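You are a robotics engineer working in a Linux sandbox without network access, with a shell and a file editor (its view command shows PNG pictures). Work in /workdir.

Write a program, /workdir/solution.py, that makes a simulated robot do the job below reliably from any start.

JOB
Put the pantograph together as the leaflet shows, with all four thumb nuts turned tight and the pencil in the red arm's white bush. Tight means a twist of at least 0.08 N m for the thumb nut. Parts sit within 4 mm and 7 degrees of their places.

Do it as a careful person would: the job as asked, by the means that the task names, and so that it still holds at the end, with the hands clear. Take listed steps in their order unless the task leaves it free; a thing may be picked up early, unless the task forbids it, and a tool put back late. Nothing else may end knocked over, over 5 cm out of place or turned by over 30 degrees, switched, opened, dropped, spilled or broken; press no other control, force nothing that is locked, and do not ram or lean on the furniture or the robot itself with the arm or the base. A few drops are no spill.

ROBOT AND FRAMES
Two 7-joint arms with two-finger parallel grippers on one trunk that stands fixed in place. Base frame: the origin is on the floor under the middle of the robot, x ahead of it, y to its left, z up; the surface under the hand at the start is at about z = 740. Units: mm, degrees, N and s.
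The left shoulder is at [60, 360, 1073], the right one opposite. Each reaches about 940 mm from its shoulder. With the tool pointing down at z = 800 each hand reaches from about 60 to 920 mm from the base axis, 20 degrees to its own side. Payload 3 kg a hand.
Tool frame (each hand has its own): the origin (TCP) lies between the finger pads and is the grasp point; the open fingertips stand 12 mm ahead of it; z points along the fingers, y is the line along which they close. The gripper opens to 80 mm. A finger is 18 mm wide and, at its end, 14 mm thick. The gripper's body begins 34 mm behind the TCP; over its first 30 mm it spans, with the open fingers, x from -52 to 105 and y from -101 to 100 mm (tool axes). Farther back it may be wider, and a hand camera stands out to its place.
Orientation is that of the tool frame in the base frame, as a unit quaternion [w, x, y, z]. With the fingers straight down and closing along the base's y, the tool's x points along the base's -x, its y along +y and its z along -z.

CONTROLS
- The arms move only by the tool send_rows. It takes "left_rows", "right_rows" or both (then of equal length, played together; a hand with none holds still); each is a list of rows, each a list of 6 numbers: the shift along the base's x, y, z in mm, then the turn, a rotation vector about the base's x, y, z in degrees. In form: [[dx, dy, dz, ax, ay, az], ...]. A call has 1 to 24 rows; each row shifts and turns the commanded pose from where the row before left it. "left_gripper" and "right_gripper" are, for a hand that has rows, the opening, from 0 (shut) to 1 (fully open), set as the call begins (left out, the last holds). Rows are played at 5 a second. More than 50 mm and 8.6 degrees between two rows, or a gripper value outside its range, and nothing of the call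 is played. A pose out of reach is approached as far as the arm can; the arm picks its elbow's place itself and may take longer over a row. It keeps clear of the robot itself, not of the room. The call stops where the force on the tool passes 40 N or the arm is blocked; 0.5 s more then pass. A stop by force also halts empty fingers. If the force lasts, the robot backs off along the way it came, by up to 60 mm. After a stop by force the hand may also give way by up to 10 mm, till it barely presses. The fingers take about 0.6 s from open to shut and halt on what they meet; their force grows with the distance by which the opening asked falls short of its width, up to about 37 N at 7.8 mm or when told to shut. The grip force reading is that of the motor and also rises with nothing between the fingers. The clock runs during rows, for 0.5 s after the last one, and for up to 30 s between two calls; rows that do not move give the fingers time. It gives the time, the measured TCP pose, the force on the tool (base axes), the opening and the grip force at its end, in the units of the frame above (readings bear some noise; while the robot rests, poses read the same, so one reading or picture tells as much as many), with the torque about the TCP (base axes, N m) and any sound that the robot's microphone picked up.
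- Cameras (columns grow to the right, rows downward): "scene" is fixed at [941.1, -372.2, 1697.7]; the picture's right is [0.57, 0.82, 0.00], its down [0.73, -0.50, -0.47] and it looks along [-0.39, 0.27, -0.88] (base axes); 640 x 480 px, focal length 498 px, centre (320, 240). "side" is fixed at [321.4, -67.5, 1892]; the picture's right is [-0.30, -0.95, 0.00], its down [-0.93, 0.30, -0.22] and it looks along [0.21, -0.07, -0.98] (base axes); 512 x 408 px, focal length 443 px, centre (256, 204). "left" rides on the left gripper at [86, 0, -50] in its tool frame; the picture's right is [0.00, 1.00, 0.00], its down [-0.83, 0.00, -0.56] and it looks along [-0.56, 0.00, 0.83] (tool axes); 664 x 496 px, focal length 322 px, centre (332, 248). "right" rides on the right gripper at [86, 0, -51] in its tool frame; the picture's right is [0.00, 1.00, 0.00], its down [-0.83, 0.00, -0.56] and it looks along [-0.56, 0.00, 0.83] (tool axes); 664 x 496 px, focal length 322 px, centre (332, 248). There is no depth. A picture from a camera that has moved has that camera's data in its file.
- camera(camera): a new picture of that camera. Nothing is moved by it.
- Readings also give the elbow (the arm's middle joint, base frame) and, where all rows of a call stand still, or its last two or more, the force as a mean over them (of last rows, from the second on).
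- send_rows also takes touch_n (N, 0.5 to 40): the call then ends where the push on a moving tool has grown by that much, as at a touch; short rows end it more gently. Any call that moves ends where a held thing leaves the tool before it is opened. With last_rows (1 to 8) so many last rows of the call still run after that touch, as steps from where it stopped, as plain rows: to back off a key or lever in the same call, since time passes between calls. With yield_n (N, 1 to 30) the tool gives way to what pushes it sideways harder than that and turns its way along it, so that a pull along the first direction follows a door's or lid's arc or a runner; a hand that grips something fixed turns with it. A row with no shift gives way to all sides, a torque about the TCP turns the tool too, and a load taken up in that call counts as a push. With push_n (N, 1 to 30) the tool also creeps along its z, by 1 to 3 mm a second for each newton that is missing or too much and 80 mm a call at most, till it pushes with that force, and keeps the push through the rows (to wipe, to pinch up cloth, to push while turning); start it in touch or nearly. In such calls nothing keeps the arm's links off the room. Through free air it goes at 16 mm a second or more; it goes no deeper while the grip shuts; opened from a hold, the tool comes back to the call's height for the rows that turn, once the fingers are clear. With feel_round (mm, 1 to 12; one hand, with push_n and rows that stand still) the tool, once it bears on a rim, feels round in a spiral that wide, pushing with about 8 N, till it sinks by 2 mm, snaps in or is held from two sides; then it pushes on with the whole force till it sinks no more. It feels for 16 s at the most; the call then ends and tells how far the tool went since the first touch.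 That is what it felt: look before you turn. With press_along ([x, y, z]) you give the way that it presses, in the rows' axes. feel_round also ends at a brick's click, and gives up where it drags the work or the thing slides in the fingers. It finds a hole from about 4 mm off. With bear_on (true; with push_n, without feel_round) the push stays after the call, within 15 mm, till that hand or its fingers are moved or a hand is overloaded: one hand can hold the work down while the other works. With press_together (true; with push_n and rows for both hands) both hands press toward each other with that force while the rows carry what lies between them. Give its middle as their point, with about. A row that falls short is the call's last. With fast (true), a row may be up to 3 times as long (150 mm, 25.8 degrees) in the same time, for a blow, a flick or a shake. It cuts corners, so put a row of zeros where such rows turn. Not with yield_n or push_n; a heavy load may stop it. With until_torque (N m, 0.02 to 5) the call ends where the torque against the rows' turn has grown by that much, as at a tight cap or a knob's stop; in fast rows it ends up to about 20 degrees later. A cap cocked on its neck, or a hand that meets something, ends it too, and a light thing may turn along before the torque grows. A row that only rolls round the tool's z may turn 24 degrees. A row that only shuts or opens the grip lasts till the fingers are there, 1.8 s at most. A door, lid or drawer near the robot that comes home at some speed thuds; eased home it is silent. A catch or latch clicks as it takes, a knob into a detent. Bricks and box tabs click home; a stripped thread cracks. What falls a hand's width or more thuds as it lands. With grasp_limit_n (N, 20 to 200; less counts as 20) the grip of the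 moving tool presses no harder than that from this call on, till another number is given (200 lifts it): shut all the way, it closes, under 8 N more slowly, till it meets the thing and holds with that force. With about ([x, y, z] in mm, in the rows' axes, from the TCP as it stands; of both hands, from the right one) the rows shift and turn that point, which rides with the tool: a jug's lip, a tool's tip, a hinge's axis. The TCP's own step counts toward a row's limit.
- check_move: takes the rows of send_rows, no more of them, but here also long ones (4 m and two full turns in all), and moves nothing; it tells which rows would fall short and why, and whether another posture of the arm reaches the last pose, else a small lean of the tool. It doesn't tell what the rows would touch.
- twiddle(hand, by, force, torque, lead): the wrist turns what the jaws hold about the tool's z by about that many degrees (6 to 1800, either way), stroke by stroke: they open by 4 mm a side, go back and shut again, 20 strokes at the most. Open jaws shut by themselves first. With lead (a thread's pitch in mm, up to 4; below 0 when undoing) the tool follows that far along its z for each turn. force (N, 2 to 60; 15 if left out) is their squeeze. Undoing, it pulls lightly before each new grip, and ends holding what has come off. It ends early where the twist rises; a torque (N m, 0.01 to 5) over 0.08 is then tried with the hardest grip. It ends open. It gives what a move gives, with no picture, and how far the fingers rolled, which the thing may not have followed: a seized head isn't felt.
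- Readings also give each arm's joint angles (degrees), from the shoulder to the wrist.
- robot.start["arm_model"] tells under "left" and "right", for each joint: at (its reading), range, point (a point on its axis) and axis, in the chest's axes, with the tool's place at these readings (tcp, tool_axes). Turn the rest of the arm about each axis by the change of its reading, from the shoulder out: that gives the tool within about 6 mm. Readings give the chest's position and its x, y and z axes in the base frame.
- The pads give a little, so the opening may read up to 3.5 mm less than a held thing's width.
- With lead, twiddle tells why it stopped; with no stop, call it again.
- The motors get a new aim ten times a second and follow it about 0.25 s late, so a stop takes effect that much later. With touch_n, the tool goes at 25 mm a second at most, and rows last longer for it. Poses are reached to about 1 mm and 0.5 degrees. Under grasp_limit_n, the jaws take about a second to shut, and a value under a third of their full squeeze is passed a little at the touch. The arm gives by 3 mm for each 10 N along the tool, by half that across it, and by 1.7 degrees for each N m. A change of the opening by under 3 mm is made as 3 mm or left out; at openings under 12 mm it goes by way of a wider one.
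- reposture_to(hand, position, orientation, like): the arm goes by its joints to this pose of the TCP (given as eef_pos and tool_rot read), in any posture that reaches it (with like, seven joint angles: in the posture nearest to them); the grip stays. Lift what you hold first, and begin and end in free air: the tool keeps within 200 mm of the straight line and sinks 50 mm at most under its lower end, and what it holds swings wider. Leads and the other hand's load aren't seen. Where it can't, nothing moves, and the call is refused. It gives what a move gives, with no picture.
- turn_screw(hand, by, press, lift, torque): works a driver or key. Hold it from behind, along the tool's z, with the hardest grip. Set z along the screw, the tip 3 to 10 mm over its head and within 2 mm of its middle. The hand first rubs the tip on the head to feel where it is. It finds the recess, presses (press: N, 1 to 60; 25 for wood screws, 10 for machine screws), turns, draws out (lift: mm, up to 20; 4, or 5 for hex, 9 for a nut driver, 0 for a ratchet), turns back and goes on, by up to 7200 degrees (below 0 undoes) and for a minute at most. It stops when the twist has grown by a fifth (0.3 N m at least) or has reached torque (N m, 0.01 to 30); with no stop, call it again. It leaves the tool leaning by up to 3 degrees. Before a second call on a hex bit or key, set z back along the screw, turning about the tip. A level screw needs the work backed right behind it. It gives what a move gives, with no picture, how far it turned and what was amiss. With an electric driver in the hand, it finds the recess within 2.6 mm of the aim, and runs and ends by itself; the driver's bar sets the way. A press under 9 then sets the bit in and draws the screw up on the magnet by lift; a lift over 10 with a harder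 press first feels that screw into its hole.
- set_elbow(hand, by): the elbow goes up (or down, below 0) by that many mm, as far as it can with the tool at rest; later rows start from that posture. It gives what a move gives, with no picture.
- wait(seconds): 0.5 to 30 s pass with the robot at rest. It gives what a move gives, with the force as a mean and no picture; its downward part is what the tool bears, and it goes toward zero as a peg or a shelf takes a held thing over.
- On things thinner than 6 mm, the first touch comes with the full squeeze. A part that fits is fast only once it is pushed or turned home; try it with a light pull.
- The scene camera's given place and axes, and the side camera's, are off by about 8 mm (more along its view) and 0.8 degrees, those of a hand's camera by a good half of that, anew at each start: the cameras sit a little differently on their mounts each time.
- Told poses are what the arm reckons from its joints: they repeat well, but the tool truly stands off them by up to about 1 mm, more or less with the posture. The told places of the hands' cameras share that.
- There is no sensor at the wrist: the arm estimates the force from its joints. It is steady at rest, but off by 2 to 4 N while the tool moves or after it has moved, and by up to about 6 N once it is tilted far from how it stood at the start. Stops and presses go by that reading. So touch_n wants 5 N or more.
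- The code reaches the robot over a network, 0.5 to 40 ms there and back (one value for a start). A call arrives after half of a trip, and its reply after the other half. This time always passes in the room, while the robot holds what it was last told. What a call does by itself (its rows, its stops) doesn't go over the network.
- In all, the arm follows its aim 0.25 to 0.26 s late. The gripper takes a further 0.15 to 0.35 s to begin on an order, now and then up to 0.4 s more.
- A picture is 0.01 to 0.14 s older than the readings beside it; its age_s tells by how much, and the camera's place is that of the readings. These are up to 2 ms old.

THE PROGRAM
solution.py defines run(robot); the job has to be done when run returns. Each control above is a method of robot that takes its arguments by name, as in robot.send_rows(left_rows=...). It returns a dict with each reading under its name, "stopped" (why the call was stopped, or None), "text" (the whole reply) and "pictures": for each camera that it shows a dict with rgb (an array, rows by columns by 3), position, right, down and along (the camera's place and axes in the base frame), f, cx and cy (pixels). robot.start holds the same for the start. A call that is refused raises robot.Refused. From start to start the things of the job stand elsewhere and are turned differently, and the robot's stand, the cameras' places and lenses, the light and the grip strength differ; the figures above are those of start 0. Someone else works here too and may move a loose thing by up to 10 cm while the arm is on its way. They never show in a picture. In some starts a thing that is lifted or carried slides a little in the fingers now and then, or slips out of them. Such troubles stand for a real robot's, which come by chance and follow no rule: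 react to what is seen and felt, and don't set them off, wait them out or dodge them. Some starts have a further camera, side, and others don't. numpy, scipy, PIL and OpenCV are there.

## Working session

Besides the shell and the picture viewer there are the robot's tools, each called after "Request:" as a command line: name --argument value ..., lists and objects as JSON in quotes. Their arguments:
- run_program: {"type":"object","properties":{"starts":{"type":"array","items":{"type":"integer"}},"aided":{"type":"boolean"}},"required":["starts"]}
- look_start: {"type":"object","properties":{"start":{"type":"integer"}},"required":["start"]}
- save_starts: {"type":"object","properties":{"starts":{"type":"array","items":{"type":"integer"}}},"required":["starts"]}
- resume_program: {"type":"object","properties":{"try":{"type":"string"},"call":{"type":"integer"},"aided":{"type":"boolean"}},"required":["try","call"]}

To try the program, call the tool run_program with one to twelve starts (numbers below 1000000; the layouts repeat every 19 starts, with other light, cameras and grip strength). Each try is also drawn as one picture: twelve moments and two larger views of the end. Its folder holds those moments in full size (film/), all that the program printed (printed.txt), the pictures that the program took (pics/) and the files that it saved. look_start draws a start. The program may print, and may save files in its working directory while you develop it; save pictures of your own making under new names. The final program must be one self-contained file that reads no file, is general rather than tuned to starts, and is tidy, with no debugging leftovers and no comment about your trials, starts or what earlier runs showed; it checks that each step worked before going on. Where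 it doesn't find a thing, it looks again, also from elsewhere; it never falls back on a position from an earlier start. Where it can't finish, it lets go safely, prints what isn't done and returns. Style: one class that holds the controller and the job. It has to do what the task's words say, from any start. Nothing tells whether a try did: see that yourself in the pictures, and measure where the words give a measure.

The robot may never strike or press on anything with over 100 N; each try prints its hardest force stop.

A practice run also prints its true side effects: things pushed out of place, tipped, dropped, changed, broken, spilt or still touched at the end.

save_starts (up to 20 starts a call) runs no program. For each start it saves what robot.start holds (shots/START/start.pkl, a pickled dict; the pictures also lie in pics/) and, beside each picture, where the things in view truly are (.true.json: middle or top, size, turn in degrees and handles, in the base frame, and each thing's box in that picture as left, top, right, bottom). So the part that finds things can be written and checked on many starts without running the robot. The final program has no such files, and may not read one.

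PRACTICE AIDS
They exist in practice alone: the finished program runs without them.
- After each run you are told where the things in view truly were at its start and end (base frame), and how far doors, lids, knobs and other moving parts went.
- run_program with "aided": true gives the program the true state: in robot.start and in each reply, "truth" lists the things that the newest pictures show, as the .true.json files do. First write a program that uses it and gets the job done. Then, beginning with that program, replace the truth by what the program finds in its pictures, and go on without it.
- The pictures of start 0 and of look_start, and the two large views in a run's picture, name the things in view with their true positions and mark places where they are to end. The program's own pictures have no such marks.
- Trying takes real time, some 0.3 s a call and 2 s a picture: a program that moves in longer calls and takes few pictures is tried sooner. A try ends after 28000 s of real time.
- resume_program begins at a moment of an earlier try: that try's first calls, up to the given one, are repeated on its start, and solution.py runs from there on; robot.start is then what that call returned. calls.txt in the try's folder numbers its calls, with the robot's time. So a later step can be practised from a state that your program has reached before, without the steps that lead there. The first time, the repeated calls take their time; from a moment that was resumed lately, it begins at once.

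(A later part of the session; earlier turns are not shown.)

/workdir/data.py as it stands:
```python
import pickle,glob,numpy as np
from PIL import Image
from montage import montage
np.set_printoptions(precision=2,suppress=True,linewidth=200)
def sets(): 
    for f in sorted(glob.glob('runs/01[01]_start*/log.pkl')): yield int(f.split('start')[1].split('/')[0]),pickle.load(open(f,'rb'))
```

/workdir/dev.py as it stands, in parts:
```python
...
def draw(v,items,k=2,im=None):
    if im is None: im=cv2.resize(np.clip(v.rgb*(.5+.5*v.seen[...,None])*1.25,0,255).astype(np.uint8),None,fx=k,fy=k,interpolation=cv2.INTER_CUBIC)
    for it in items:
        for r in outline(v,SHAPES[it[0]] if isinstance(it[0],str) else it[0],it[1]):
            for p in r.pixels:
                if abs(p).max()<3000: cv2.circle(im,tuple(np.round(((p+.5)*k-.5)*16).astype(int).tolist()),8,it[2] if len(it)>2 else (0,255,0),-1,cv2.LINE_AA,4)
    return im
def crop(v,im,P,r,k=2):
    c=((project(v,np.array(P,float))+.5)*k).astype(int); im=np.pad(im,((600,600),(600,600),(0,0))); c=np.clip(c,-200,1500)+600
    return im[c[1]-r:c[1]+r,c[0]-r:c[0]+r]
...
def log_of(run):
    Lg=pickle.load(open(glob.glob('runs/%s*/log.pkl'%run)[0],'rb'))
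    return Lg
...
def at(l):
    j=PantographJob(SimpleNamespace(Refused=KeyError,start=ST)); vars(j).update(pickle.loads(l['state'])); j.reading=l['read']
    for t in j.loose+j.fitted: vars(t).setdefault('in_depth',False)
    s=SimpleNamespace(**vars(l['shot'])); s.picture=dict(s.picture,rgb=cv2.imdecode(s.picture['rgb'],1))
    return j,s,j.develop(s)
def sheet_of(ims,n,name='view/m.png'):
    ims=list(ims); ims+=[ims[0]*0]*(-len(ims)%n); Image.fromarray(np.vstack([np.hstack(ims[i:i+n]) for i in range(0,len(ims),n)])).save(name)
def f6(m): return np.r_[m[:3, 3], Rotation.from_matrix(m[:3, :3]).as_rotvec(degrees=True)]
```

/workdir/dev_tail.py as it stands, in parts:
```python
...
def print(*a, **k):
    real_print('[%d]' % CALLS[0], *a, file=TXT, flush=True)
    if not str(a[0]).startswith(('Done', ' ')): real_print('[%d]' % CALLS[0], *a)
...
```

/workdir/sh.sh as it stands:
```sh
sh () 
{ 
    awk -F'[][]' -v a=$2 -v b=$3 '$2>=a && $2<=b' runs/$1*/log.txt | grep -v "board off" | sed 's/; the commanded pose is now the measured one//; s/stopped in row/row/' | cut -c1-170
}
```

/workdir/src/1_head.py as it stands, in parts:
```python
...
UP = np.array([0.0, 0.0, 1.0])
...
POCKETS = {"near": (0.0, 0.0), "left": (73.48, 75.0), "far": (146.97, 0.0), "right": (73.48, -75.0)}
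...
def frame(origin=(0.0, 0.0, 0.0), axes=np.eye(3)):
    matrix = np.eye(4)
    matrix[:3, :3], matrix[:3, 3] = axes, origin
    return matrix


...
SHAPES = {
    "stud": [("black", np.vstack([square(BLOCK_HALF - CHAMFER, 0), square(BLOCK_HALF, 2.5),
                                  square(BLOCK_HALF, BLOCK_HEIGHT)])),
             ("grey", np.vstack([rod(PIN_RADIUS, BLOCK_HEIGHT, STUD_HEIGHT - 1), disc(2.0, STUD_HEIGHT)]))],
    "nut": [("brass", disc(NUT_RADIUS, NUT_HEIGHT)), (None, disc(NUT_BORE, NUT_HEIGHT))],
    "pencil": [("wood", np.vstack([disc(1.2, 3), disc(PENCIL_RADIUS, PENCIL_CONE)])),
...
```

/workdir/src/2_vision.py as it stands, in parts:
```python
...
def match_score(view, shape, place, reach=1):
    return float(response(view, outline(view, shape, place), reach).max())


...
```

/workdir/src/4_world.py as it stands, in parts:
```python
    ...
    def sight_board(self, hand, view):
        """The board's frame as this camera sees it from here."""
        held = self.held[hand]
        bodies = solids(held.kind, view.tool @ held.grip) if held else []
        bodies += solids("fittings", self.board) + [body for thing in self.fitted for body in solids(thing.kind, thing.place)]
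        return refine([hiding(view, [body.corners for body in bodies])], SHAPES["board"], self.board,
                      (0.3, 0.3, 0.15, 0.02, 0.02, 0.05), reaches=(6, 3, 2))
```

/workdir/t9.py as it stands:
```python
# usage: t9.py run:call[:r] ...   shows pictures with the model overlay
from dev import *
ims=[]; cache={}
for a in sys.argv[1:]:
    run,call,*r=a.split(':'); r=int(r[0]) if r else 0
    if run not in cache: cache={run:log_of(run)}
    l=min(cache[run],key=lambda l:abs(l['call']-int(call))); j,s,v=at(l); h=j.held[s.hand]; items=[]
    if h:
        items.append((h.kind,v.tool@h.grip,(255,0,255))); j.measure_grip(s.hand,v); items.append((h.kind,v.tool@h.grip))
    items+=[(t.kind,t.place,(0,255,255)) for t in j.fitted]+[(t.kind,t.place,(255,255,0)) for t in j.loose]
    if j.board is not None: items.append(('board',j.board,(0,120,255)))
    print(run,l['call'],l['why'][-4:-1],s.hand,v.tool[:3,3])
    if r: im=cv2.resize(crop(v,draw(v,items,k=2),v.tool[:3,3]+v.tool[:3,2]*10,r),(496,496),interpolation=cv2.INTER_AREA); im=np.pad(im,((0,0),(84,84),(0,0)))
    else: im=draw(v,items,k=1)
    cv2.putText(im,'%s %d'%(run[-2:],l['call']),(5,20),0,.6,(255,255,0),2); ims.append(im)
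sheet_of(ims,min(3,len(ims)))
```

View /workdir/view/m.png

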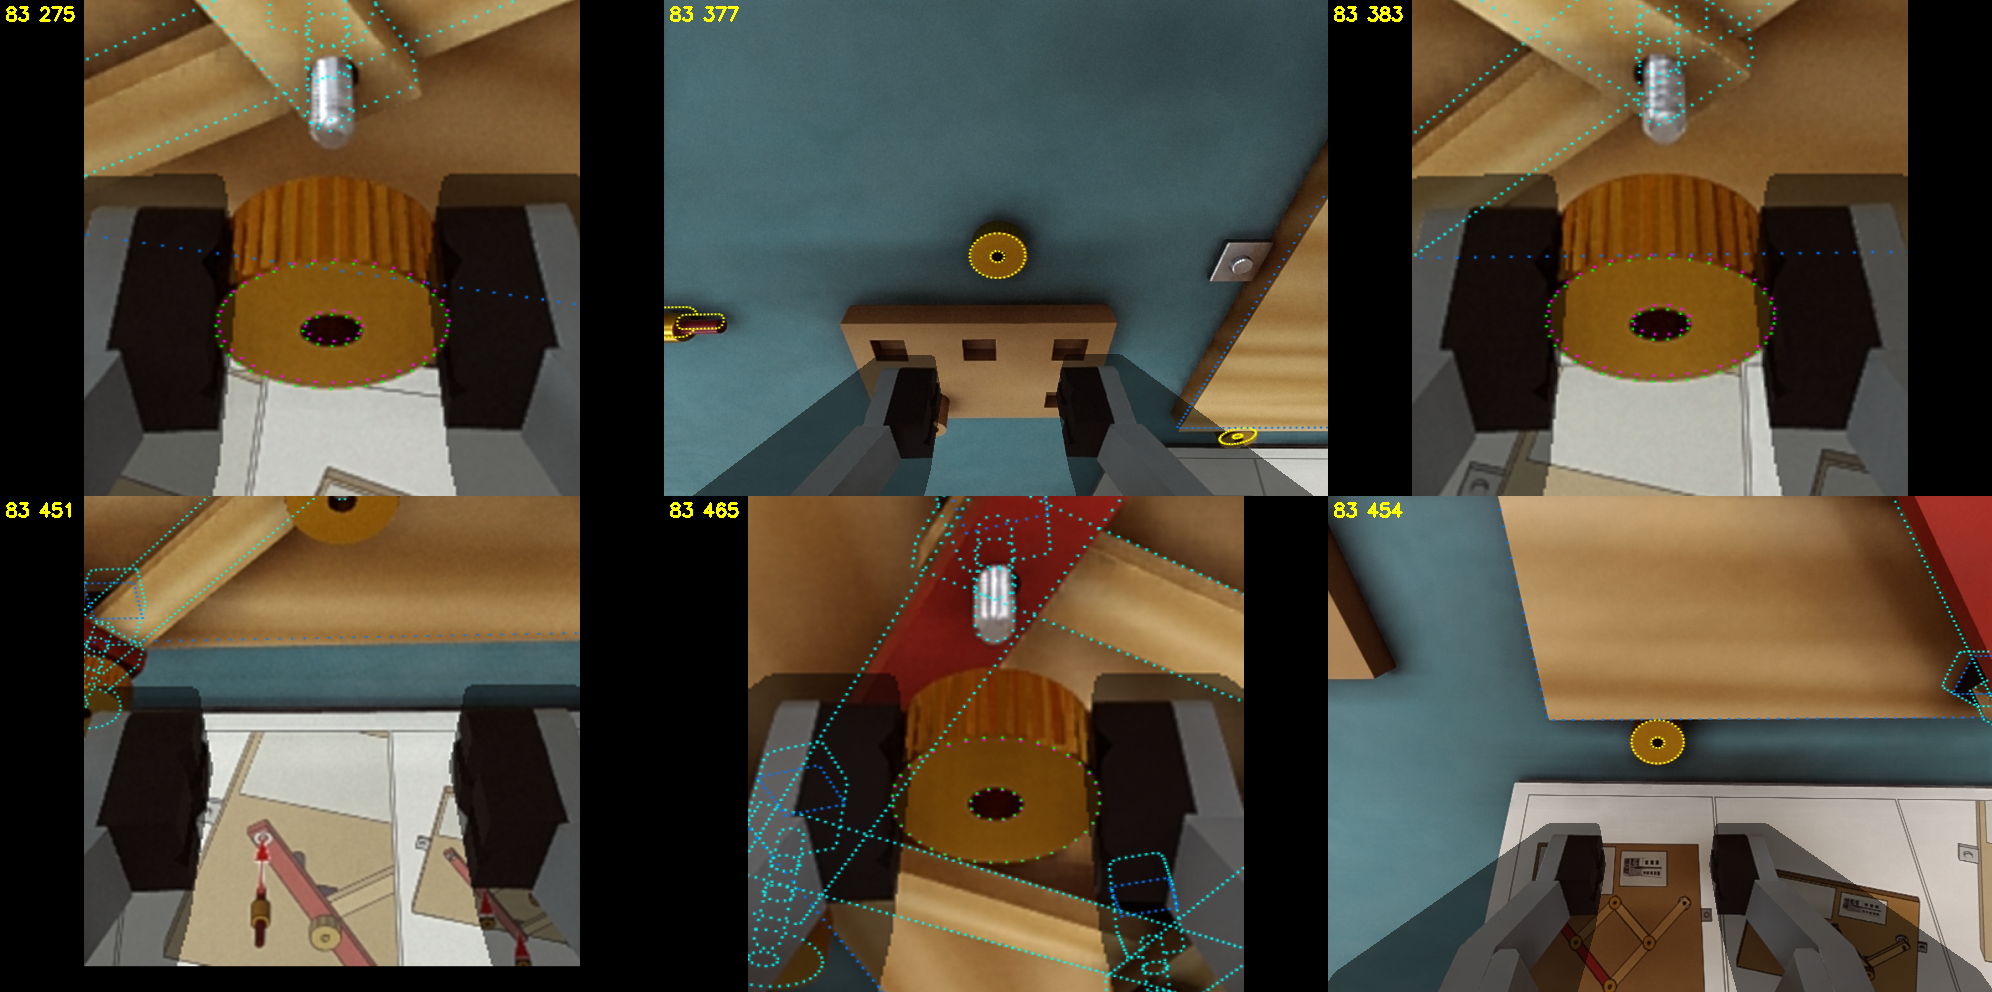

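```bash
cd /workdir; python t9.py 016_start83:192 016_start83:201 016_start83:263 016_start83:275 016_start83:451 016_start83:465; sed -n '250,266p' runs/016_start83/calls.txt; grep -n "twiddles" runs/016_*/log.txt | cut -c1-60,200-420 | head -50
```

```text
016_start83 192 ['attempt', 'is_in_place', 'photograph'] left [549.35 169.81 849.75]
016_start83 201 ['insert', 'bring_over', 'photograph'] left [658.11 130.64 819.86]
016_start83 263 ['attempt', 'is_in_place', 'photograph'] left [660.78 131.56 865.63]
016_start83 275 ['insert', 'bring_over', 'photograph'] left [584.85 205.95 819.38]
016_start83 451 ['attempt', 'is_in_place', 'photograph'] left [587.92 203.32 864.3 ]
016_start83 465 ['insert', 'bring_over', 'photograph'] right [584.58  55.8  820.92]
250 577.2 s twiddle
251 580.3 s send_rows
252 588.3 s twiddle
253 591.7 s send_rows
254 599.4 s twiddle
255 602.5 s send_rows
256 610.4 s twiddle
257 613.7 s send_rows
258 628.3 s twiddle
259 630.6 s send_rows
260 643.3 s twiddle
261 644.8 s send_rows
262 646.6 s send_rows
263 646.6 s camera
264 650.9 s send_rows
265 651.0 s camera
266 653.4 s send_rows
runs/016_start76/log.txt:80:[254]   634s twiddles 26 2230 [( to the torque asked for')] [659.2 -20.  795.2  -1.1   0.3  59.1]
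runs/016_start76/log.txt:90:[329]   959s twiddles 26 2205 [( to the torque asked for')] [586.2  54.9 795.4  -0.3  -0.1  73.9]
runs/016_start76/log.txt:100:[405]   1283s twiddles 26 2204 e to the torque asked for')] [586.3 -95.5 793.8   0.1   0.1  59.7]
runs/016_start76/log.txt:110:[478]   1607s twiddles 26 2204 e to the torque asked for')] [512.1 -20.9 794.6  -0.5   0.1  74.7]
runs/016_start78/log.txt:92:[286]   705s twiddles 26 2174 [(to the torque asked for')] [760.1 129.9 793.8   0.1   0.3  -0.3]
runs/016_start78/log.txt:102:[364]   1041s twiddles 26 2231 se to the torque asked for')] [687.5 204.9 795.1  -0.1  -0.2  -1. ]
runs/016_start78/log.txt:112:[438]   1373s twiddles 26 2202 e to the torque asked for')] [687.1  55.3 795.   -0.1   0.1  44.3]
runs/016_start78/log.txt:122:[510]   1698s twiddles 26 2191 se to the torque asked for')] [614.4 131.2 795.4  -0.5  -0.   58.8]
runs/016_start79/log.txt:82:[253]   630s twiddles 26 2184 [( to the torque asked for')] [560.4  80.8 795.7   0.1   0.4  74.2]
runs/016_start79/log.txt:93:[325]   960s twiddles 26 2180 [(to the torque asked for')] [487.6 153.8 795.2  -0.2   0.  -16.4]
runs/016_start79/log.txt:103:[397]   1287s twiddles 26 2184 se to the torque asked for')] [485.6   4.5 794.7   0.1   0.1 -15.7]
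runs/016_start79/log.txt:113:[466]   1614s twiddles 26 2232 se to the torque asked for')] [413.8  79.3 794.7   0.2   0.9  -1.3]
runs/016_start80/log.txt:103:[298]   719s twiddles 26 2194 [ to the torque asked for')] [609.4 -20.2 795.5   0.2  -0.   59.5]
runs/016_start80/log.txt:114:[370]   1051s twiddles 26 2205 se to the torque asked for')] [535.5  56.6 794.4   0.1  -0.3 -45.7]
runs/016_start80/log.txt:124:[440]   1376s twiddles 26 2194 se to the torque asked for')] [536.9 -94.5 795.4  -0.3  -0.   59.5]
runs/016_start80/log.txt:139:[525]   1720s twiddles 26 2201 e to the torque asked for')] [462.9 -20.3 797.3  -0.7   0.3  79.9]
runs/016_start83/log.txt:84:[261]   645s twiddles 26 2212 [( to the torque asked for')] [661.4 131.5 795.4  -0.2   1.   -0.2]
runs/016_start83/log.txt:105:[449]   1510s twiddles 70 6189 e to the torque asked for')] [588.5 203.4 794.    0.5   0.6  -0.7]
runs/016_start83/log.txt:115:[524]   1839s twiddles 26 2231 se to the torque asked for')] [584.1  56.3 795.1  -0.4  -0.   73.9]
runs/016_start88/log.txt:80:[252]   648s twiddles 26 2231 [( to the torque asked for')] [659.1 130.5 795.4   0.2  -0.   -1. ]
runs/016_start89/log.txt:81:[246]   623s twiddles 26 2204 [(to the torque asked for')] [659.6 -20.3 795.2  -1.   -0.1  59.6]
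runs/016_start89/log.txt:91:[317]   952s twiddles 26 2190 [( to the torque asked for')] [587.5  54.8 794.   -0.2   0.   74.1]
runs/016_start89/log.txt:101:[391]   1282s twiddles 26 2183 se to the torque asked for')] [586.5 -95.1 794.7  -0.7   0.1  59.7]
runs/016_start89/log.txt:111:[467]   1616s twiddles 26 2194 e to the torque asked for')] [512.6 -19.4 795.7  -0.7  -0.1  74.3]
runs/016_start91/log.txt:89:[261]   648s twiddles 26 2194 [( to the torque asked for')] [610.  -19.5 797.3  -0.3   0.   49.5]
runs/016_start91/log.txt:102:[338]   987s twiddles 26 2204 [ to the torque asked for')] [537.   55.5 796.    0.2   0.4 -49.8]
runs/016_start91/log.txt:118:[424]   1334s twiddles 26 2184 se to the torque asked for')] [535.7 -95.1 796.   -1.1   0.4  60.4]
runs/016_start91/log.txt:133:[514]   1682s twiddles 26 2195 e to the torque asked for')] [462.3 -19.8 795.4  -0.   -0.3  74.4]
runs/016_start94/log.txt:81:[254]   639s twiddles 26 2242 [( to the torque asked for')] [611.2 130.9 794.8  -0.1   0.7  -0.6]
runs/016_start94/log.txt:91:[329]   977s twiddles 26 2230 [( to the torque asked for')] [537.8 206.4 794.7  -0.5   0.5  -0.3]
runs/016_start94/log.txt:101:[403]   1313s twiddles 26 2193 se to the torque asked for')] [537.   55.5 794.8  -0.6   0.2  74.3]
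runs/016_start94/log.txt:111:[476]   1645s twiddles 26 2219 se to the torque asked for')] [462.3 131.2 794.7  -0.2   0.   89.5]
```

View /workdir/view/m.png

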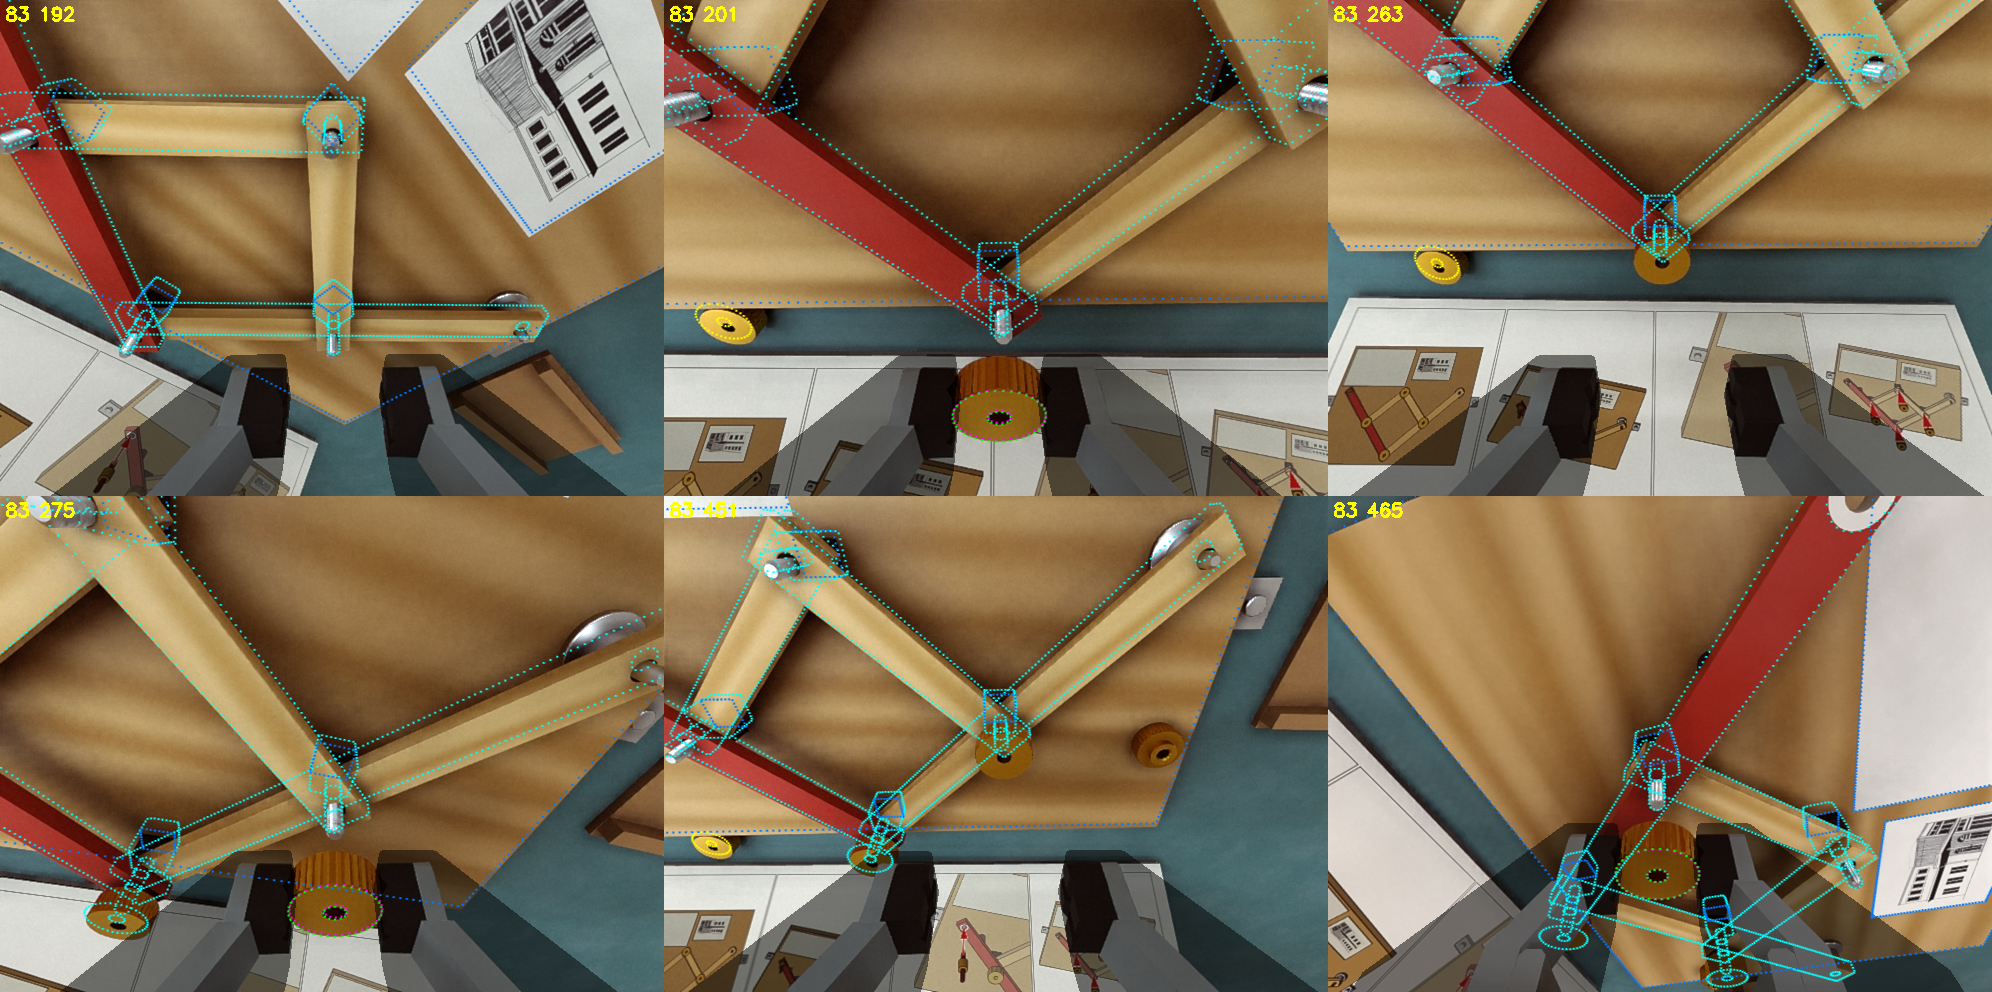

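```bash
cd /workdir; cat > t22.py <<'E'
from dev import *
import sys
def show(run,calls,pockets,r=130):
    Lg=log_of(run); ims=[]
    for c,pk in zip(calls,pockets):
        l=min(Lg,key=lambda l:abs(l['call']-c)); j,s,v=at(l)
        B=j.sight_board(s.hand,v); T=B@inv(j.board)
        items=[(t.kind,T@t.place,(0,255,255)) for t in j.fitted if t.kind!='nut']
        seat=B@frame((*POCKETS[pk],26)); items.append(('nut',seat,(255,0,255)))
        sc=[(round(match_score(v,SHAPES['nut'],frame(z*UP)@seat),2),z) for z in np.arange(-6,16,1.)]
        print(l['call'],pk,f6(inv(j.board)@B).round(1),max(sc))
        ims.append(crop(v,draw(v,items,k=3),seat[:3,3]+10*UP,r*2,3))
    sheet_of(ims,3)
if __name__=='__main__':
    show('016_start83',[263,275,383,451,451,465],['far','far','far','far','left','right'])
E
python t22.py; grep -n "in place" runs/016_*/log.txt | awk -F'[][]' '{print $1,$2,$3,$4,$5}' | grep -B0 -v xxxx | awk '{ if ($NF<0.3) print }' | cut -c1-150
```

```text
263 far [ 2.7  0.2  0.5  0.  -0.   0. ] (0.9, np.float64(1.0))
275 far [-0.   1.   0.3  0.  -0.   0. ] (0.61, np.float64(2.0))
383 far [-0.1  0.9  0.3  0.  -0.   0.1] (0.0, np.float64(15.0))
451 far [ 2.6  0.7  0.6  0.  -0.   0. ] (0.22, np.float64(-1.0))
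451 left [ 2.6  0.7  0.6  0.  -0.   0. ] (0.75, np.float64(1.0))
465 right [-0.1  0.4 -0.   0.   0.  -0. ] (0.25, np.float64(15.0))
runs/016_start83/log.txt:86: 263    647s in place True  -0.2  0.5 -2.8 -0.9 -0.6 -0.   0.25
```

View /workdir/view/m.png

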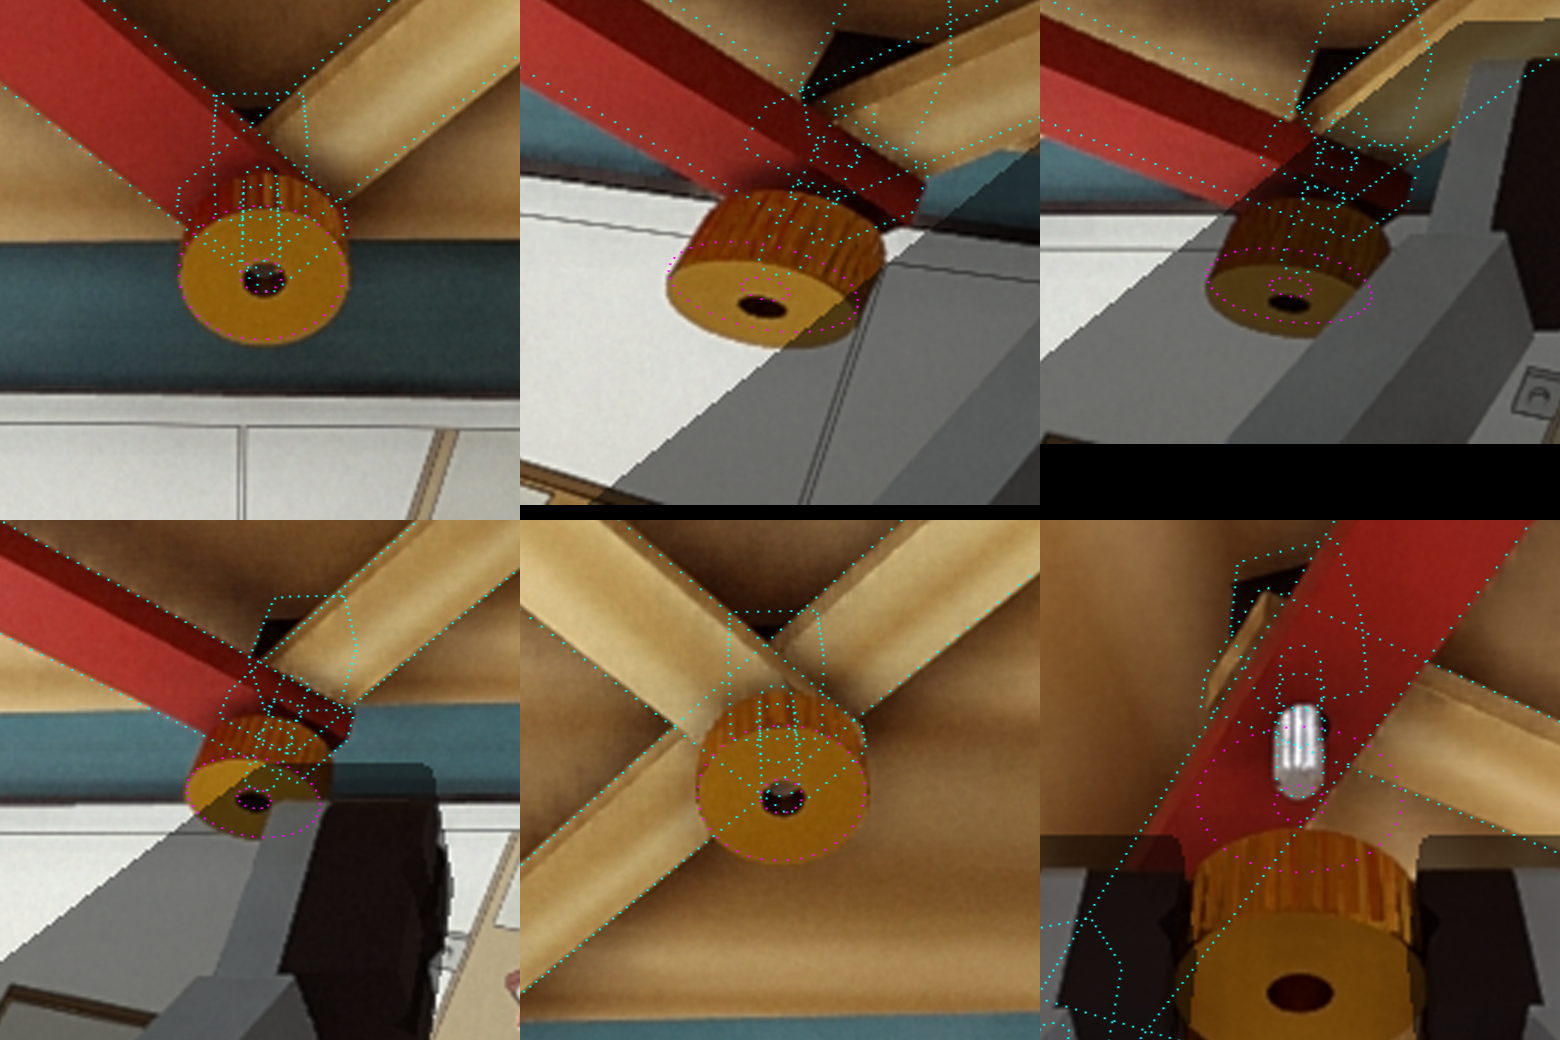

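```bash
cd /workdir; grep "board off" runs/016_start83/log.txt | head -42 | cut -c1-80; echo; for r in 76 78 79 80 88 89 91 94; do echo $r; grep "board off" runs/016_start$r/log.txt | tail -9 | awk -F'[][]' '{printf "%s:[%s] ", $2, substr($4,1,14)}'; echo; done
```

```text
[38]   84s board off [ 0.3  0.8  0.5  0.  -0.   0. ]
[49]   105s board off [ 2.7  0.6  0.5 -0.  -0.   0. ]
[61]   125s board off [ 1.4 -0.3  0.1 -0.   0.  -0.1]
[69]   136s board off [ 2.2  1.   0.7 -0.   0.  -0.1]
[82]   160s board off [ 0.   0.2 -0.2  0.   0.  -0. ]
[91]   171s board off [ 0.2  0.1 -0.2  0.  -0.  -0. ]
[102]   188s board off [-0.2 -0.1 -0.1 -0.   0.  -0. ]
[111]   199s board off [-0.2  0.   0.1 -0.  -0.  -0. ]
[121]   218s board off [ 2.2  0.4  0.2  0.  -0.   0. ]
[130]   231s board off [ 2.5  0.7  0.6  0.  -0.   0. ]
[142]   247s board off [ 2.3  1.1  0.4 -0.  -0.   0. ]
[151]   261s board off [ 2.6  1.1  0.7 -0.  -0.   0. ]
[163]   280s board off [ 1.1  1.6  0.2 -0.  -0.  -0.1]
[172]   291s board off [ 2.2  1.5  0.4 -0.   0.   0. ]
[181]   306s board off [ 0.2  1.3  0.5  0.   0.  -0. ]
[192]   322s board off [ 2.6  1.1  0.5  0.  -0.  -0. ]
[201]   340s board off [ 2.4  0.   0.6 -0.  -0.   0. ]
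[263]   647s board off [ 2.7  0.2  0.5  0.  -0.   0. ]
[275]   666s board off [-0.   1.   0.3  0.  -0.   0. ]
[383]   1185s board off [-0.1  0.9  0.3  0.  -0.   0.1]
[451]   1512s board off [ 2.6  0.7  0.6  0.  -0.   0. ]
[465]   1536s board off [-0.1  0.4 -0.   0.   0.  -0. ]
[526]   1841s board off [-0.2  0.3 -0.1  0.   0.   0. ]
[598]   1959s board off [ 2.4  1.   0.7 -0.  -0.   0. ]
[806]   2574s board off [ 0.1  0.3  0.1 -0.   0.   0. ]
[933]   3192s board off [ 2.6  1.1  0.6  0.  -0.   0. ]
[936]   3196s board off [ 0.   0.5  0.3  0.  -0.  -0. ]
[1054]   3745s board off [ 2.1  0.5  0.4 -0.   0.  -0. ]
[1056]   3748s board off [ 2.1  0.4  0.6 -0.   0.  -0.1]
[1067]   3774s board off [ 2.1  0.7  0.7 -0.   0.  -0.1]
[1079]   3807s board off [ 2.   0.9  0.7 -0.   0.   0. ]
[1310]   4454s board off [ 0.2 -0.1  0.  -0.  -0.  -0.1]
[1872]   5442s board off [ 2.5  0.8  0.4 -0.   0.  -0. ]
[1874]   5444s board off [ 2.4  0.7  0.4 -0.   0.  -0. ]
[1886]   5471s board off [ 2.2  0.7  0.4 -0.   0.  -0. ]
[1899]   5499s board off [ 2.4  1.   0.4 -0.   0.  -0. ]

76
180:[ 0.4  1.7  0.4] 193:[ 0.2  0.2  0.1] 256:[ 0.3 -0.   0. ] 265:[ 0.2  0.1  0. ] 331:[ 0.2  0.1 -0. ] 343:[0. 0. 0. 0. 0.] 407:[ 0.  0. -0.  0] 416:[ 0.3 -0.1  0. ] 480:[ 0.3 -0.  -0.1] 
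78
288:[-0.  -0.2 -0. ] 299:[ 0.1 -1.1 -0.2] 366:[-0.1 -1.2 -0.1] 379:[-0.1 -0.  -0. ] 440:[ 0.   0.1  0. ] 449:[ 0.1  0.  -0.2] 512:[ 0.2  0.1 -0. ] 545:[-0.2 -1.3  0.3] 554:[ 0.  -1.5  0.2] 
79
255:[ 0.   0.3  0.1] 266:[ 0.3 -1.5  0.3] 327:[ 0.7 -1.3  0.2] 335:[ 0.4 -0.9  0.4] 399:[ 0.2 -1.3  0.3] 407:[ 0.2 -1.3  0.2] 468:[ 0.4 -1.5  0.1] 509:[ 0.3 -1.3  0.2] 518:[ 0.4 -1.1  0. ] 
80
300:[ 0.   0.1  0. ] 311:[-0.9  0.9  0.4] 372:[-0.8  1.1  0.3] 381:[-0.   0.3 -0.1] 442:[-0.   0.1 -0.2] 465:[-0.2  0.2  0. ] 527:[-0.1  0.   0. ] 639:[-0.9  0.9  0.3] 649:[-0.7  1.   0.3] 
88
507:[-0.5  0.8 -0.4] 518:[-0.4  1.8 -0.3] 528:[-0.8  1.5 -0.3] 550:[-0.6  1.6 -0.1] 561:[-0.6  1.6 -0.1] 568:[-0.6  1.7 -0. ] 608:[-0.3  2.  -0.2] 619:[-0.5  2.  -0.2] 628:[-0.5  1.8 -0.1] 
89
248:[-0.2 -0.2 -0.1] 257:[ 0.1 -0.   0.3] 319:[ 0.3  0.1  0. ] 331:[-0.2 -0.1  0.1] 393:[-0.3  0.2 -0.1] 405:[-0.1  0.1  0.1] 469:[-0.1 -0.1  0.1] 497:[-0.   1.2  0.3] 506:[-0.1  1.5  0.2] 
91
263:[-0.1  0.2  0.1] 279:[ 0.7  1.1 -0.6] 340:[ 0.7  1.3 -0.3] 362:[-0.2 -0.1  0. ] 426:[-0.1  0.1  0.1] 450:[-0.3 -0.1  0. ] 516:[-0.2 -0.   0.2] 543:[-0.1  0.1  0.2] 552:[ 0.  -0.1  0.1] 
94
256:[ 1.  -0.1  0.3] 264:[ 0.6 -0.1  0.1] 331:[ 0.9 -0.4  0.4] 343:[ 0.3 -0.5  0.1] 405:[ 0.1 -0.2 -0.1] 413:[-0.1  0.   0.1] 478:[-0.1 -0.2 -0.2] 499:[ 0.1 -0.3  0.5] 508:[ 0.  -0.2  0.3] 
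```

```bash
cd /workdir; source sh.sh; sh 016_start88 253 470 | cut -c1-150; grep "board off" runs/016_start88/log.txt | sed -n 17,24p
```

```text
[254]   650s in place True [-0.3  1.5  0.4 -1.5 -1.   0. ] 0.82
[254] Done: the thumb nut on the far stud
[256]   655s grasp nut left [ 456.  -233.7  755.2    0.    -0.     0. ] fit w 24.8 35.8 cost 3.9 score 0.86 J3 7
[262]   664s lowered, left -0.1 [ 0.2  0.2  0.   0.2 -0.1] F [0.7, -0.9, 2.3] 
[263]   665s closed 23.8 34.4
[264] the thumb nut on the left stud: the nut slipped out of the fingers
[272]   681s LOOK nut [ 456.2 -232.8  825. ] ((15, -35), (15, 35)) True
[276]   693s grasp nut left [ 495.  -236.   755.2    0.    -0.   -75. ] fit w 24.8 35.8 cost 4.9 score 0.67 J3 6
[281]   701s lowered, left 0.1 [ 0.4  0.1 -0.2  0.3 -0. ] F [0.4, 0.3, 2.4] 
[282]   703s closed 23.9 34.8
[285]   708s grip change [-0.5 -0.1 -0.7 -0.   2.1  0. ] score 0.40 open 23.9
[291]   715s lowered, left 8.1 [ 0.7 -0.1 -0.2 -0.1  0. ] F [0.9, 0.8, 3.8] row 6 (left h
[292]   730s FEEL row 3 (left hand): it sank and bears again, or is held from two sides
[293]   731s lowered, left -0.7 [ 0.5 -0.2  0.1  0.2 -0.1] F [2.6, -1.0, 2.3] 
[406] the thumb nut on the left stud: the nut does not get tight
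[410]   1316s grasp nut right [ 500.1 -328.8  755.2    0.    -0.     0. ] fit w 24.8 35.8 cost 6.1 score 0.87 J3 -9
[412]   1321s lowered, left -0.2 [ 0.4 -0.6  0.   0.   0.3] F [2.0, -1.6, 0.4] 
[413]   1322s closed 24.1 35.1
[416]   1328s grip change [ 0.  -0.3 -0.2 -0.  -0.2 -0. ] score 0.67 open 24.1
[422]   1335s lowered, left 10.4 [ 0.1  0.5 -0.   0.3 -0.1] F [1.9, -0.4, 1.0] row 4 (right 
[423]   1352s FEEL None
[424]   1354s lowered, left 10.1 [-0.5 -0.2  0.3 -0.   0.4] F [0.9, -0.6, 0.5] row 6 (right 
[427]   1356s grip change [-0.2 -0.  -0.3 -0.   0.9 -0. ] score 0.65 open 24.1
[433]   1362s lowered, left 10.2 [ 0.5 -0.3  0.1 -0.  -0.2] F [2.5, -0.1, -0.1] row 4 (right 
[434]   1380s FEEL None
[435]   1381s lowered, left 10.2 [ 0.4 -0.3 -0.   0.  -0.1] F [1.7, 0.5, 1.7] row 5 (right 
[438]   1384s grip change [-0.4  0.  -0.   0.1  1.6  0. ] score 0.66 open 23.9
[444]   1390s lowered, left 10.1 [-0.2  0.3 -0.2  0.1 -0.1] F [3.6, 0.0, 2.0] row 5 (right 
[445]   1407s FEEL None
[446]   1409s lowered, left 10.1 [-0.5  0.6  0.1 -0.1 -0.1] F [1.4, -0.8, 1.4] row 5 (right 
[447] the thumb nut on the left stud: the nut did not go into its place
[448]   1411s set down right
[450]   1418s lowered, left 1.6 [ 1.1  0.7 -0.   0.1 -0. ] F [2.2, -1.3, 2.2] 
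[455]    set_elbow [16.1, 18.1, 22.1, 136.2, -14.3, 27.7, 49.9]
[456]   1431s grasp nut left [446.3  39.8 769.7   0.   -0.    0. ] fit w 24.8 35.8 cost 3.7 score 0.87 J3 22
[459]   1436s lowered, left 0.5 [ 0.4  0.   0.   0.1 -0. ] F [1.0, -1.1, 3.3] 
[460]   1437s closed 23.9 35.1
[463]   1442s grip change [ 0.1 -0.1  0.2 -0.  -0.4  0. ] score 0.65 open 23.9
[469]   1448s lowered, left 10.2 [ 0.7 -0.9  0.2 -0.1 -0.1] F [1.1, 0.7, 2.5] row 4 (left h
[470]   1465s FEEL None
[194]   334s board off [-0.8 -0.  -0.2 -0.   0.   0. ]
[254]   650s board off [-0.5  0.2 -0.1 -0.   0.   0.1]
[285]   708s board off [-0.4  2.  -0.2 -0.   0.   0.1]
[416]   1328s board off [ 0.1 -0.1 -0.1 -0.   0.  -0. ]
[427]   1356s board off [ 0.2 -0.1 -0.  -0.  -0.  -0. ]
[438]   1384s board off [ 0.1 -0.1 -0.1 -0.   0.   0. ]
[463]   1442s board off [-0.3  1.1  0.1  0.   0.   0. ]
[474]   1468s board off [-0.7  1.1  0.1  0.   0.   0. ]
```

```bash
cd /workdir; source sh.sh; sh 016_start84 20 76 | cut -c1-150; echo; sh 016_start80 80 135 | cut -c1-150; echo; sh 016_start91 175 280 | cut -c1-150
```

```text
[28]   46s board [612.3  80.2 754.5   0.   -0.1   0. ] loose ['nut', 'nut', 'nut', 'nut', 'pencil', 'plain arm', 'red arm', 'short arm', 'short arm', 
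[31]   72s grasp stud left [ 487.  -168.6  764.5    0.    -0.   -76.8] fit w 16.0 27.0 cost 5.7 score 0.80 J3 6
[37]   83s lowered, left 0.2 [ 0.1 -0.  -0.6 -0.1  0.1] F [0.3, 0.2, -0.6] 
[38]   84s closed 15.1 27.3
[41]   90s grip change [-0.2  0.1  0.  -0.1  0.4  0. ] score 0.36 open 15.1
[47]   97s lowered, left 10.4 [-0.  -0.1 -0.3 -0.1  0.1] F [-1.5, 1.5, -1.1] row 6 (left h
[48]   99s FEEL row 3 (left hand): it sank and bears again, or is held from two sides
[49]   101s lowered, left 2.8 [ 0.2 -0.1 -0.1 -0.   0.1] F [-0.9, 0.8, 0.2] row 4 (left h
[52]   103s in place True [ 1.  -0.1  0.6 -0.   0.1 -0.3] 0.56
[52] Done: the stud in the far pocket
[54]   108s grasp stud left [ 626.1 -143.7  754.2    0.    -0.  -124.4] upend w 16.0 27.0 cost 6.9 score 0.75 J3 14
[59]   116s lowered, left -1.0 [-0.1  0.4 -0.3 -0.  -0.1] F [0.6, -0.2, -0.8] 
[60]   118s closed 15.5 27.7
[63]    set_elbow [11.0, 24.7, 22.0, 123.0, 73.9, 30.5, -125.5]
[65]   128s grip change [ 0.   0.2  0.  -0.1 -0.2 -0.1] score 0.38 open 15.5
[72]   137s closed 5.0 27.9
[75]   144s set down right
[75] the stud in the left pocket: the stud can't be set down
[75]   144s set down right
[75] the stud in the left pocket: the stud can't be set down
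[75]   144s set down right
[75] the stud in the left pocket: the stud can't be set down
[75]   144s set down right
[75] the stud in the left pocket: the stud can't be set down
[75]   144s set down right
[75] the stud in the left pocket: the stud can't be set down
[75]   144s set down right
[75] the stud in the left pocket: the stud can't be set down
[75]   144s set down right
[75] the stud in the left pocket: the stud can't be set down
[75]   144s set down right
[75] the stud in the left pocket: the stud can't be set down
[75]   144s set down right

[85]   152s lowered, left 2.6 [ 0.  -0.1  0.  -0.3  0.1] F [0.6, -0.6, -1.2] row 12 (right
[88]   155s in place True [-0.2 -0.1 -0.  -0.2  0.3  0. ] 0.58
[88] Done: the stud in the right pocket
[89] the stud in the near pocket: the left hand found no clear way
[93]   165s FALLEN stud [ 343.1 -352.3  739.8   -0.1   -0.1    2.8] slant 0 score 0.73
[93]   165s LOOK stud [ 342.7 -352.2  750.2] ((15, -35), (15, 35)) True
[94] the stud in the near pocket: the left hand found no clear way
[98]   174s FALLEN stud [ 342.7 -352.2  739.8   -0.3   -0.2   93.5] slant 0 score 0.73
[98]   174s LOOK stud [ 343.  -352.3  750.3] ((15, -35), (15, 35)) True
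[99] the stud in the near pocket: the left hand found no clear way
[103]   183s FALLEN stud [ 342.7 -352.3  740.    -0.2   -0.     3.5] slant 0 score 0.72
[103]   183s LOOK stud [ 342.7 -352.2  750.3] ((15, -35), (15, 35)) True
[104] the stud in the near pocket: the left hand found no clear way
[108]   192s FALLEN stud [ 342.8 -352.1  739.8    0.1   -0.3    3. ] slant 0 score 0.73
[108]   192s LOOK stud [ 342.7 -352.2  750.5] ((15, -35), (15, 35)) True
[109] the stud in the near pocket: the left hand found no clear way
[113]   201s FALLEN stud [ 342.7 -352.1  740.2   -0.3   -0.7   93.6] slant 1 score 0.71
[113]   201s LOOK stud [ 342.7 -352.1  750.3] ((15, -35), (15, 35)) True
[114] the stud in the near pocket: the left hand found no clear way
[118]   210s FALLEN stud [ 343.  -352.3  739.8   -0.3   -0.4    3. ] slant 1 score 0.72
[118]   210s LOOK stud [ 342.6 -352.2  750.7] ((15, -35), (15, 35)) True
[122]   220s grasp stud left [ 340.8 -349.8  778.   -10.6  -10.6  -45. ] move w 5.8 16.8 cost 16.0 score 0.77 J3 15
[125]   226s lowered, left -0.3 [ 0.2  0.3 -0.2 -0.3  0.2] F [0.9, -0.8, 1.8] 
[126]   227s closed 4.8 29.8
[127]   228s set down left
[129]   235s lowered, left 1.6 [ 1.  -0.8 -0.2  0.  -0.1] F [1.4, 0.3, 3.1] 
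[134]   247s grasp stud right [ 398.3 -113.7  778.3    0.    -0.     2.5] fit w 16.0 27.0 cost 4.1 score 0.58 J3 19

[175]   301s lowered, left 2.2 [ 0.7 -0.  -0.4  0.  -0.2] F [0.4, -0.3, 1.7] row 19 (left 
[178]   304s in place True [ 0.8 -0.4 -1.5  0.  -0.5 -0.2] 0.39
[178] Done: the upper short arm
[181]   313s grasp nut right [ 444.5 -388.6  755.1    0.    -0.    -0. ] fit w 24.8 35.8 cost 4.7 score 0.86 J3 7
[183]   318s lowered, left 0.3 [ 0.   0.1 -0.1 -0.1 -0.1] F [1.0, 0.7, 2.3] 
[184] the thumb nut on the far stud: the fingers did not close on the nut
[190]   327s FALLEN nut [ 434.3 -478.5  740.6   -2.     2.2  160.5] slant 2 score 0.93
[190]   327s LOOK nut [ 444.6 -388.6  747.1] ((15, -35), (15, 35)) True
[192]   332s grasp nut right [ 433.9 -478.2  755.7    0.    -0.     0. ] fit w 24.8 35.8 cost 4.7 score 0.87 J3 -1
[198]   341s lowered, left 1.0 [ 0.3 -0.1 -0.2 -0.1 -0.2] F [1.4, 0.9, 1.0] 
[199]   342s closed 24.1 24.0
[202]   348s grip change [-0.2  0.3  0.1 -0.   0.9  0. ] score 0.69 open 24.1
[204]   351s lowered, left 3.0 [ 0.4  0.2 -0.   0.   0.1] F [1.0, -0.6, 7.5] 
[261]   648s twiddles 26 2194 [(90, 2, ''), (90, 2, '')] [(90, 2, ''), (22, 2, 'the twist at the wrist rose to the torque asked for'), (12, 2, 'the tw
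[263]   649s in place True [ 0.2  0.   1.4 -0.2  0.7  0. ] 0.86
[263] Done: the thumb nut on the far stud
[264] the thumb nut on the left stud: the left hand found no clear way
[268]   660s FALLEN nut [ 352.5 -352.5  740.7   -0.8   -2.7   19.8] slant 3 score 0.97
[268]   660s LOOK nut [ 352.  -352.6  747.1] ((15, -35), (15, 35)) True
[273]   674s grasp nut left [ 352.5 -351.3  755.7    0.    -0.   -45. ] fit w 24.8 35.8 cost 6.1 score 0.86 J3 27
[275]   679s lowered, left 0.2 [ 0.9 -0.1 -0.  -0.4 -0. ] F [0.0, -1.2, 1.0] 
[276]   680s closed 23.3 24.4
[279]   686s grip change [-0.4  0.2  0.6  0.   1.5  0. ] score 0.60 open 23.3
```

```bash
cd /workdir; python t9.py 016_start88:285:200 016_start88:285 016_start88:416 016_start88:274 016_start88:416:200 016_start88:463:200; sed -n '290,305p' runs/016_start88/calls.txt | tr '\n' ' '; ls runs/016_start88/pics | head -3
```

```text
016_start88 285 ['insert', 'bring_over', 'photograph'] left [584.62 204.92 820.03]
016_start88 285 ['insert', 'bring_over', 'photograph'] left [584.62 204.92 820.03]
016_start88 416 ['insert', 'bring_over', 'photograph'] right [586.56 205.12 820.25]
016_start88 272 ['<genexpr>', 'look_for', 'photograph'] right [ 441.26 -243.96  923.57]
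016_start88 416 ['insert', 'bring_over', 'photograph'] right [586.56 205.12 820.25]
016_start88 463 ['insert', 'bring_over', 'photograph'] left [586.79 204.13 820.26]
290 713.5 s send_rows 291 715.4 s send_rows 292 729.5 s send_rows 293 730.8 s send_rows 294 738.0 s twiddle 295 741.1 s send_rows 296 749.5 s twiddle 297 752.7 s send_rows 298 760.8 s twiddle 299 764.1 s send_rows 300 772.5 s twiddle 301 775.8 s send_rows 302 783.9 s twiddle 303 787.0 s send_rows 304 795.1 s twiddle 305 798.3 s send_rows 000_left.json
000_left.png
000_right.json
```

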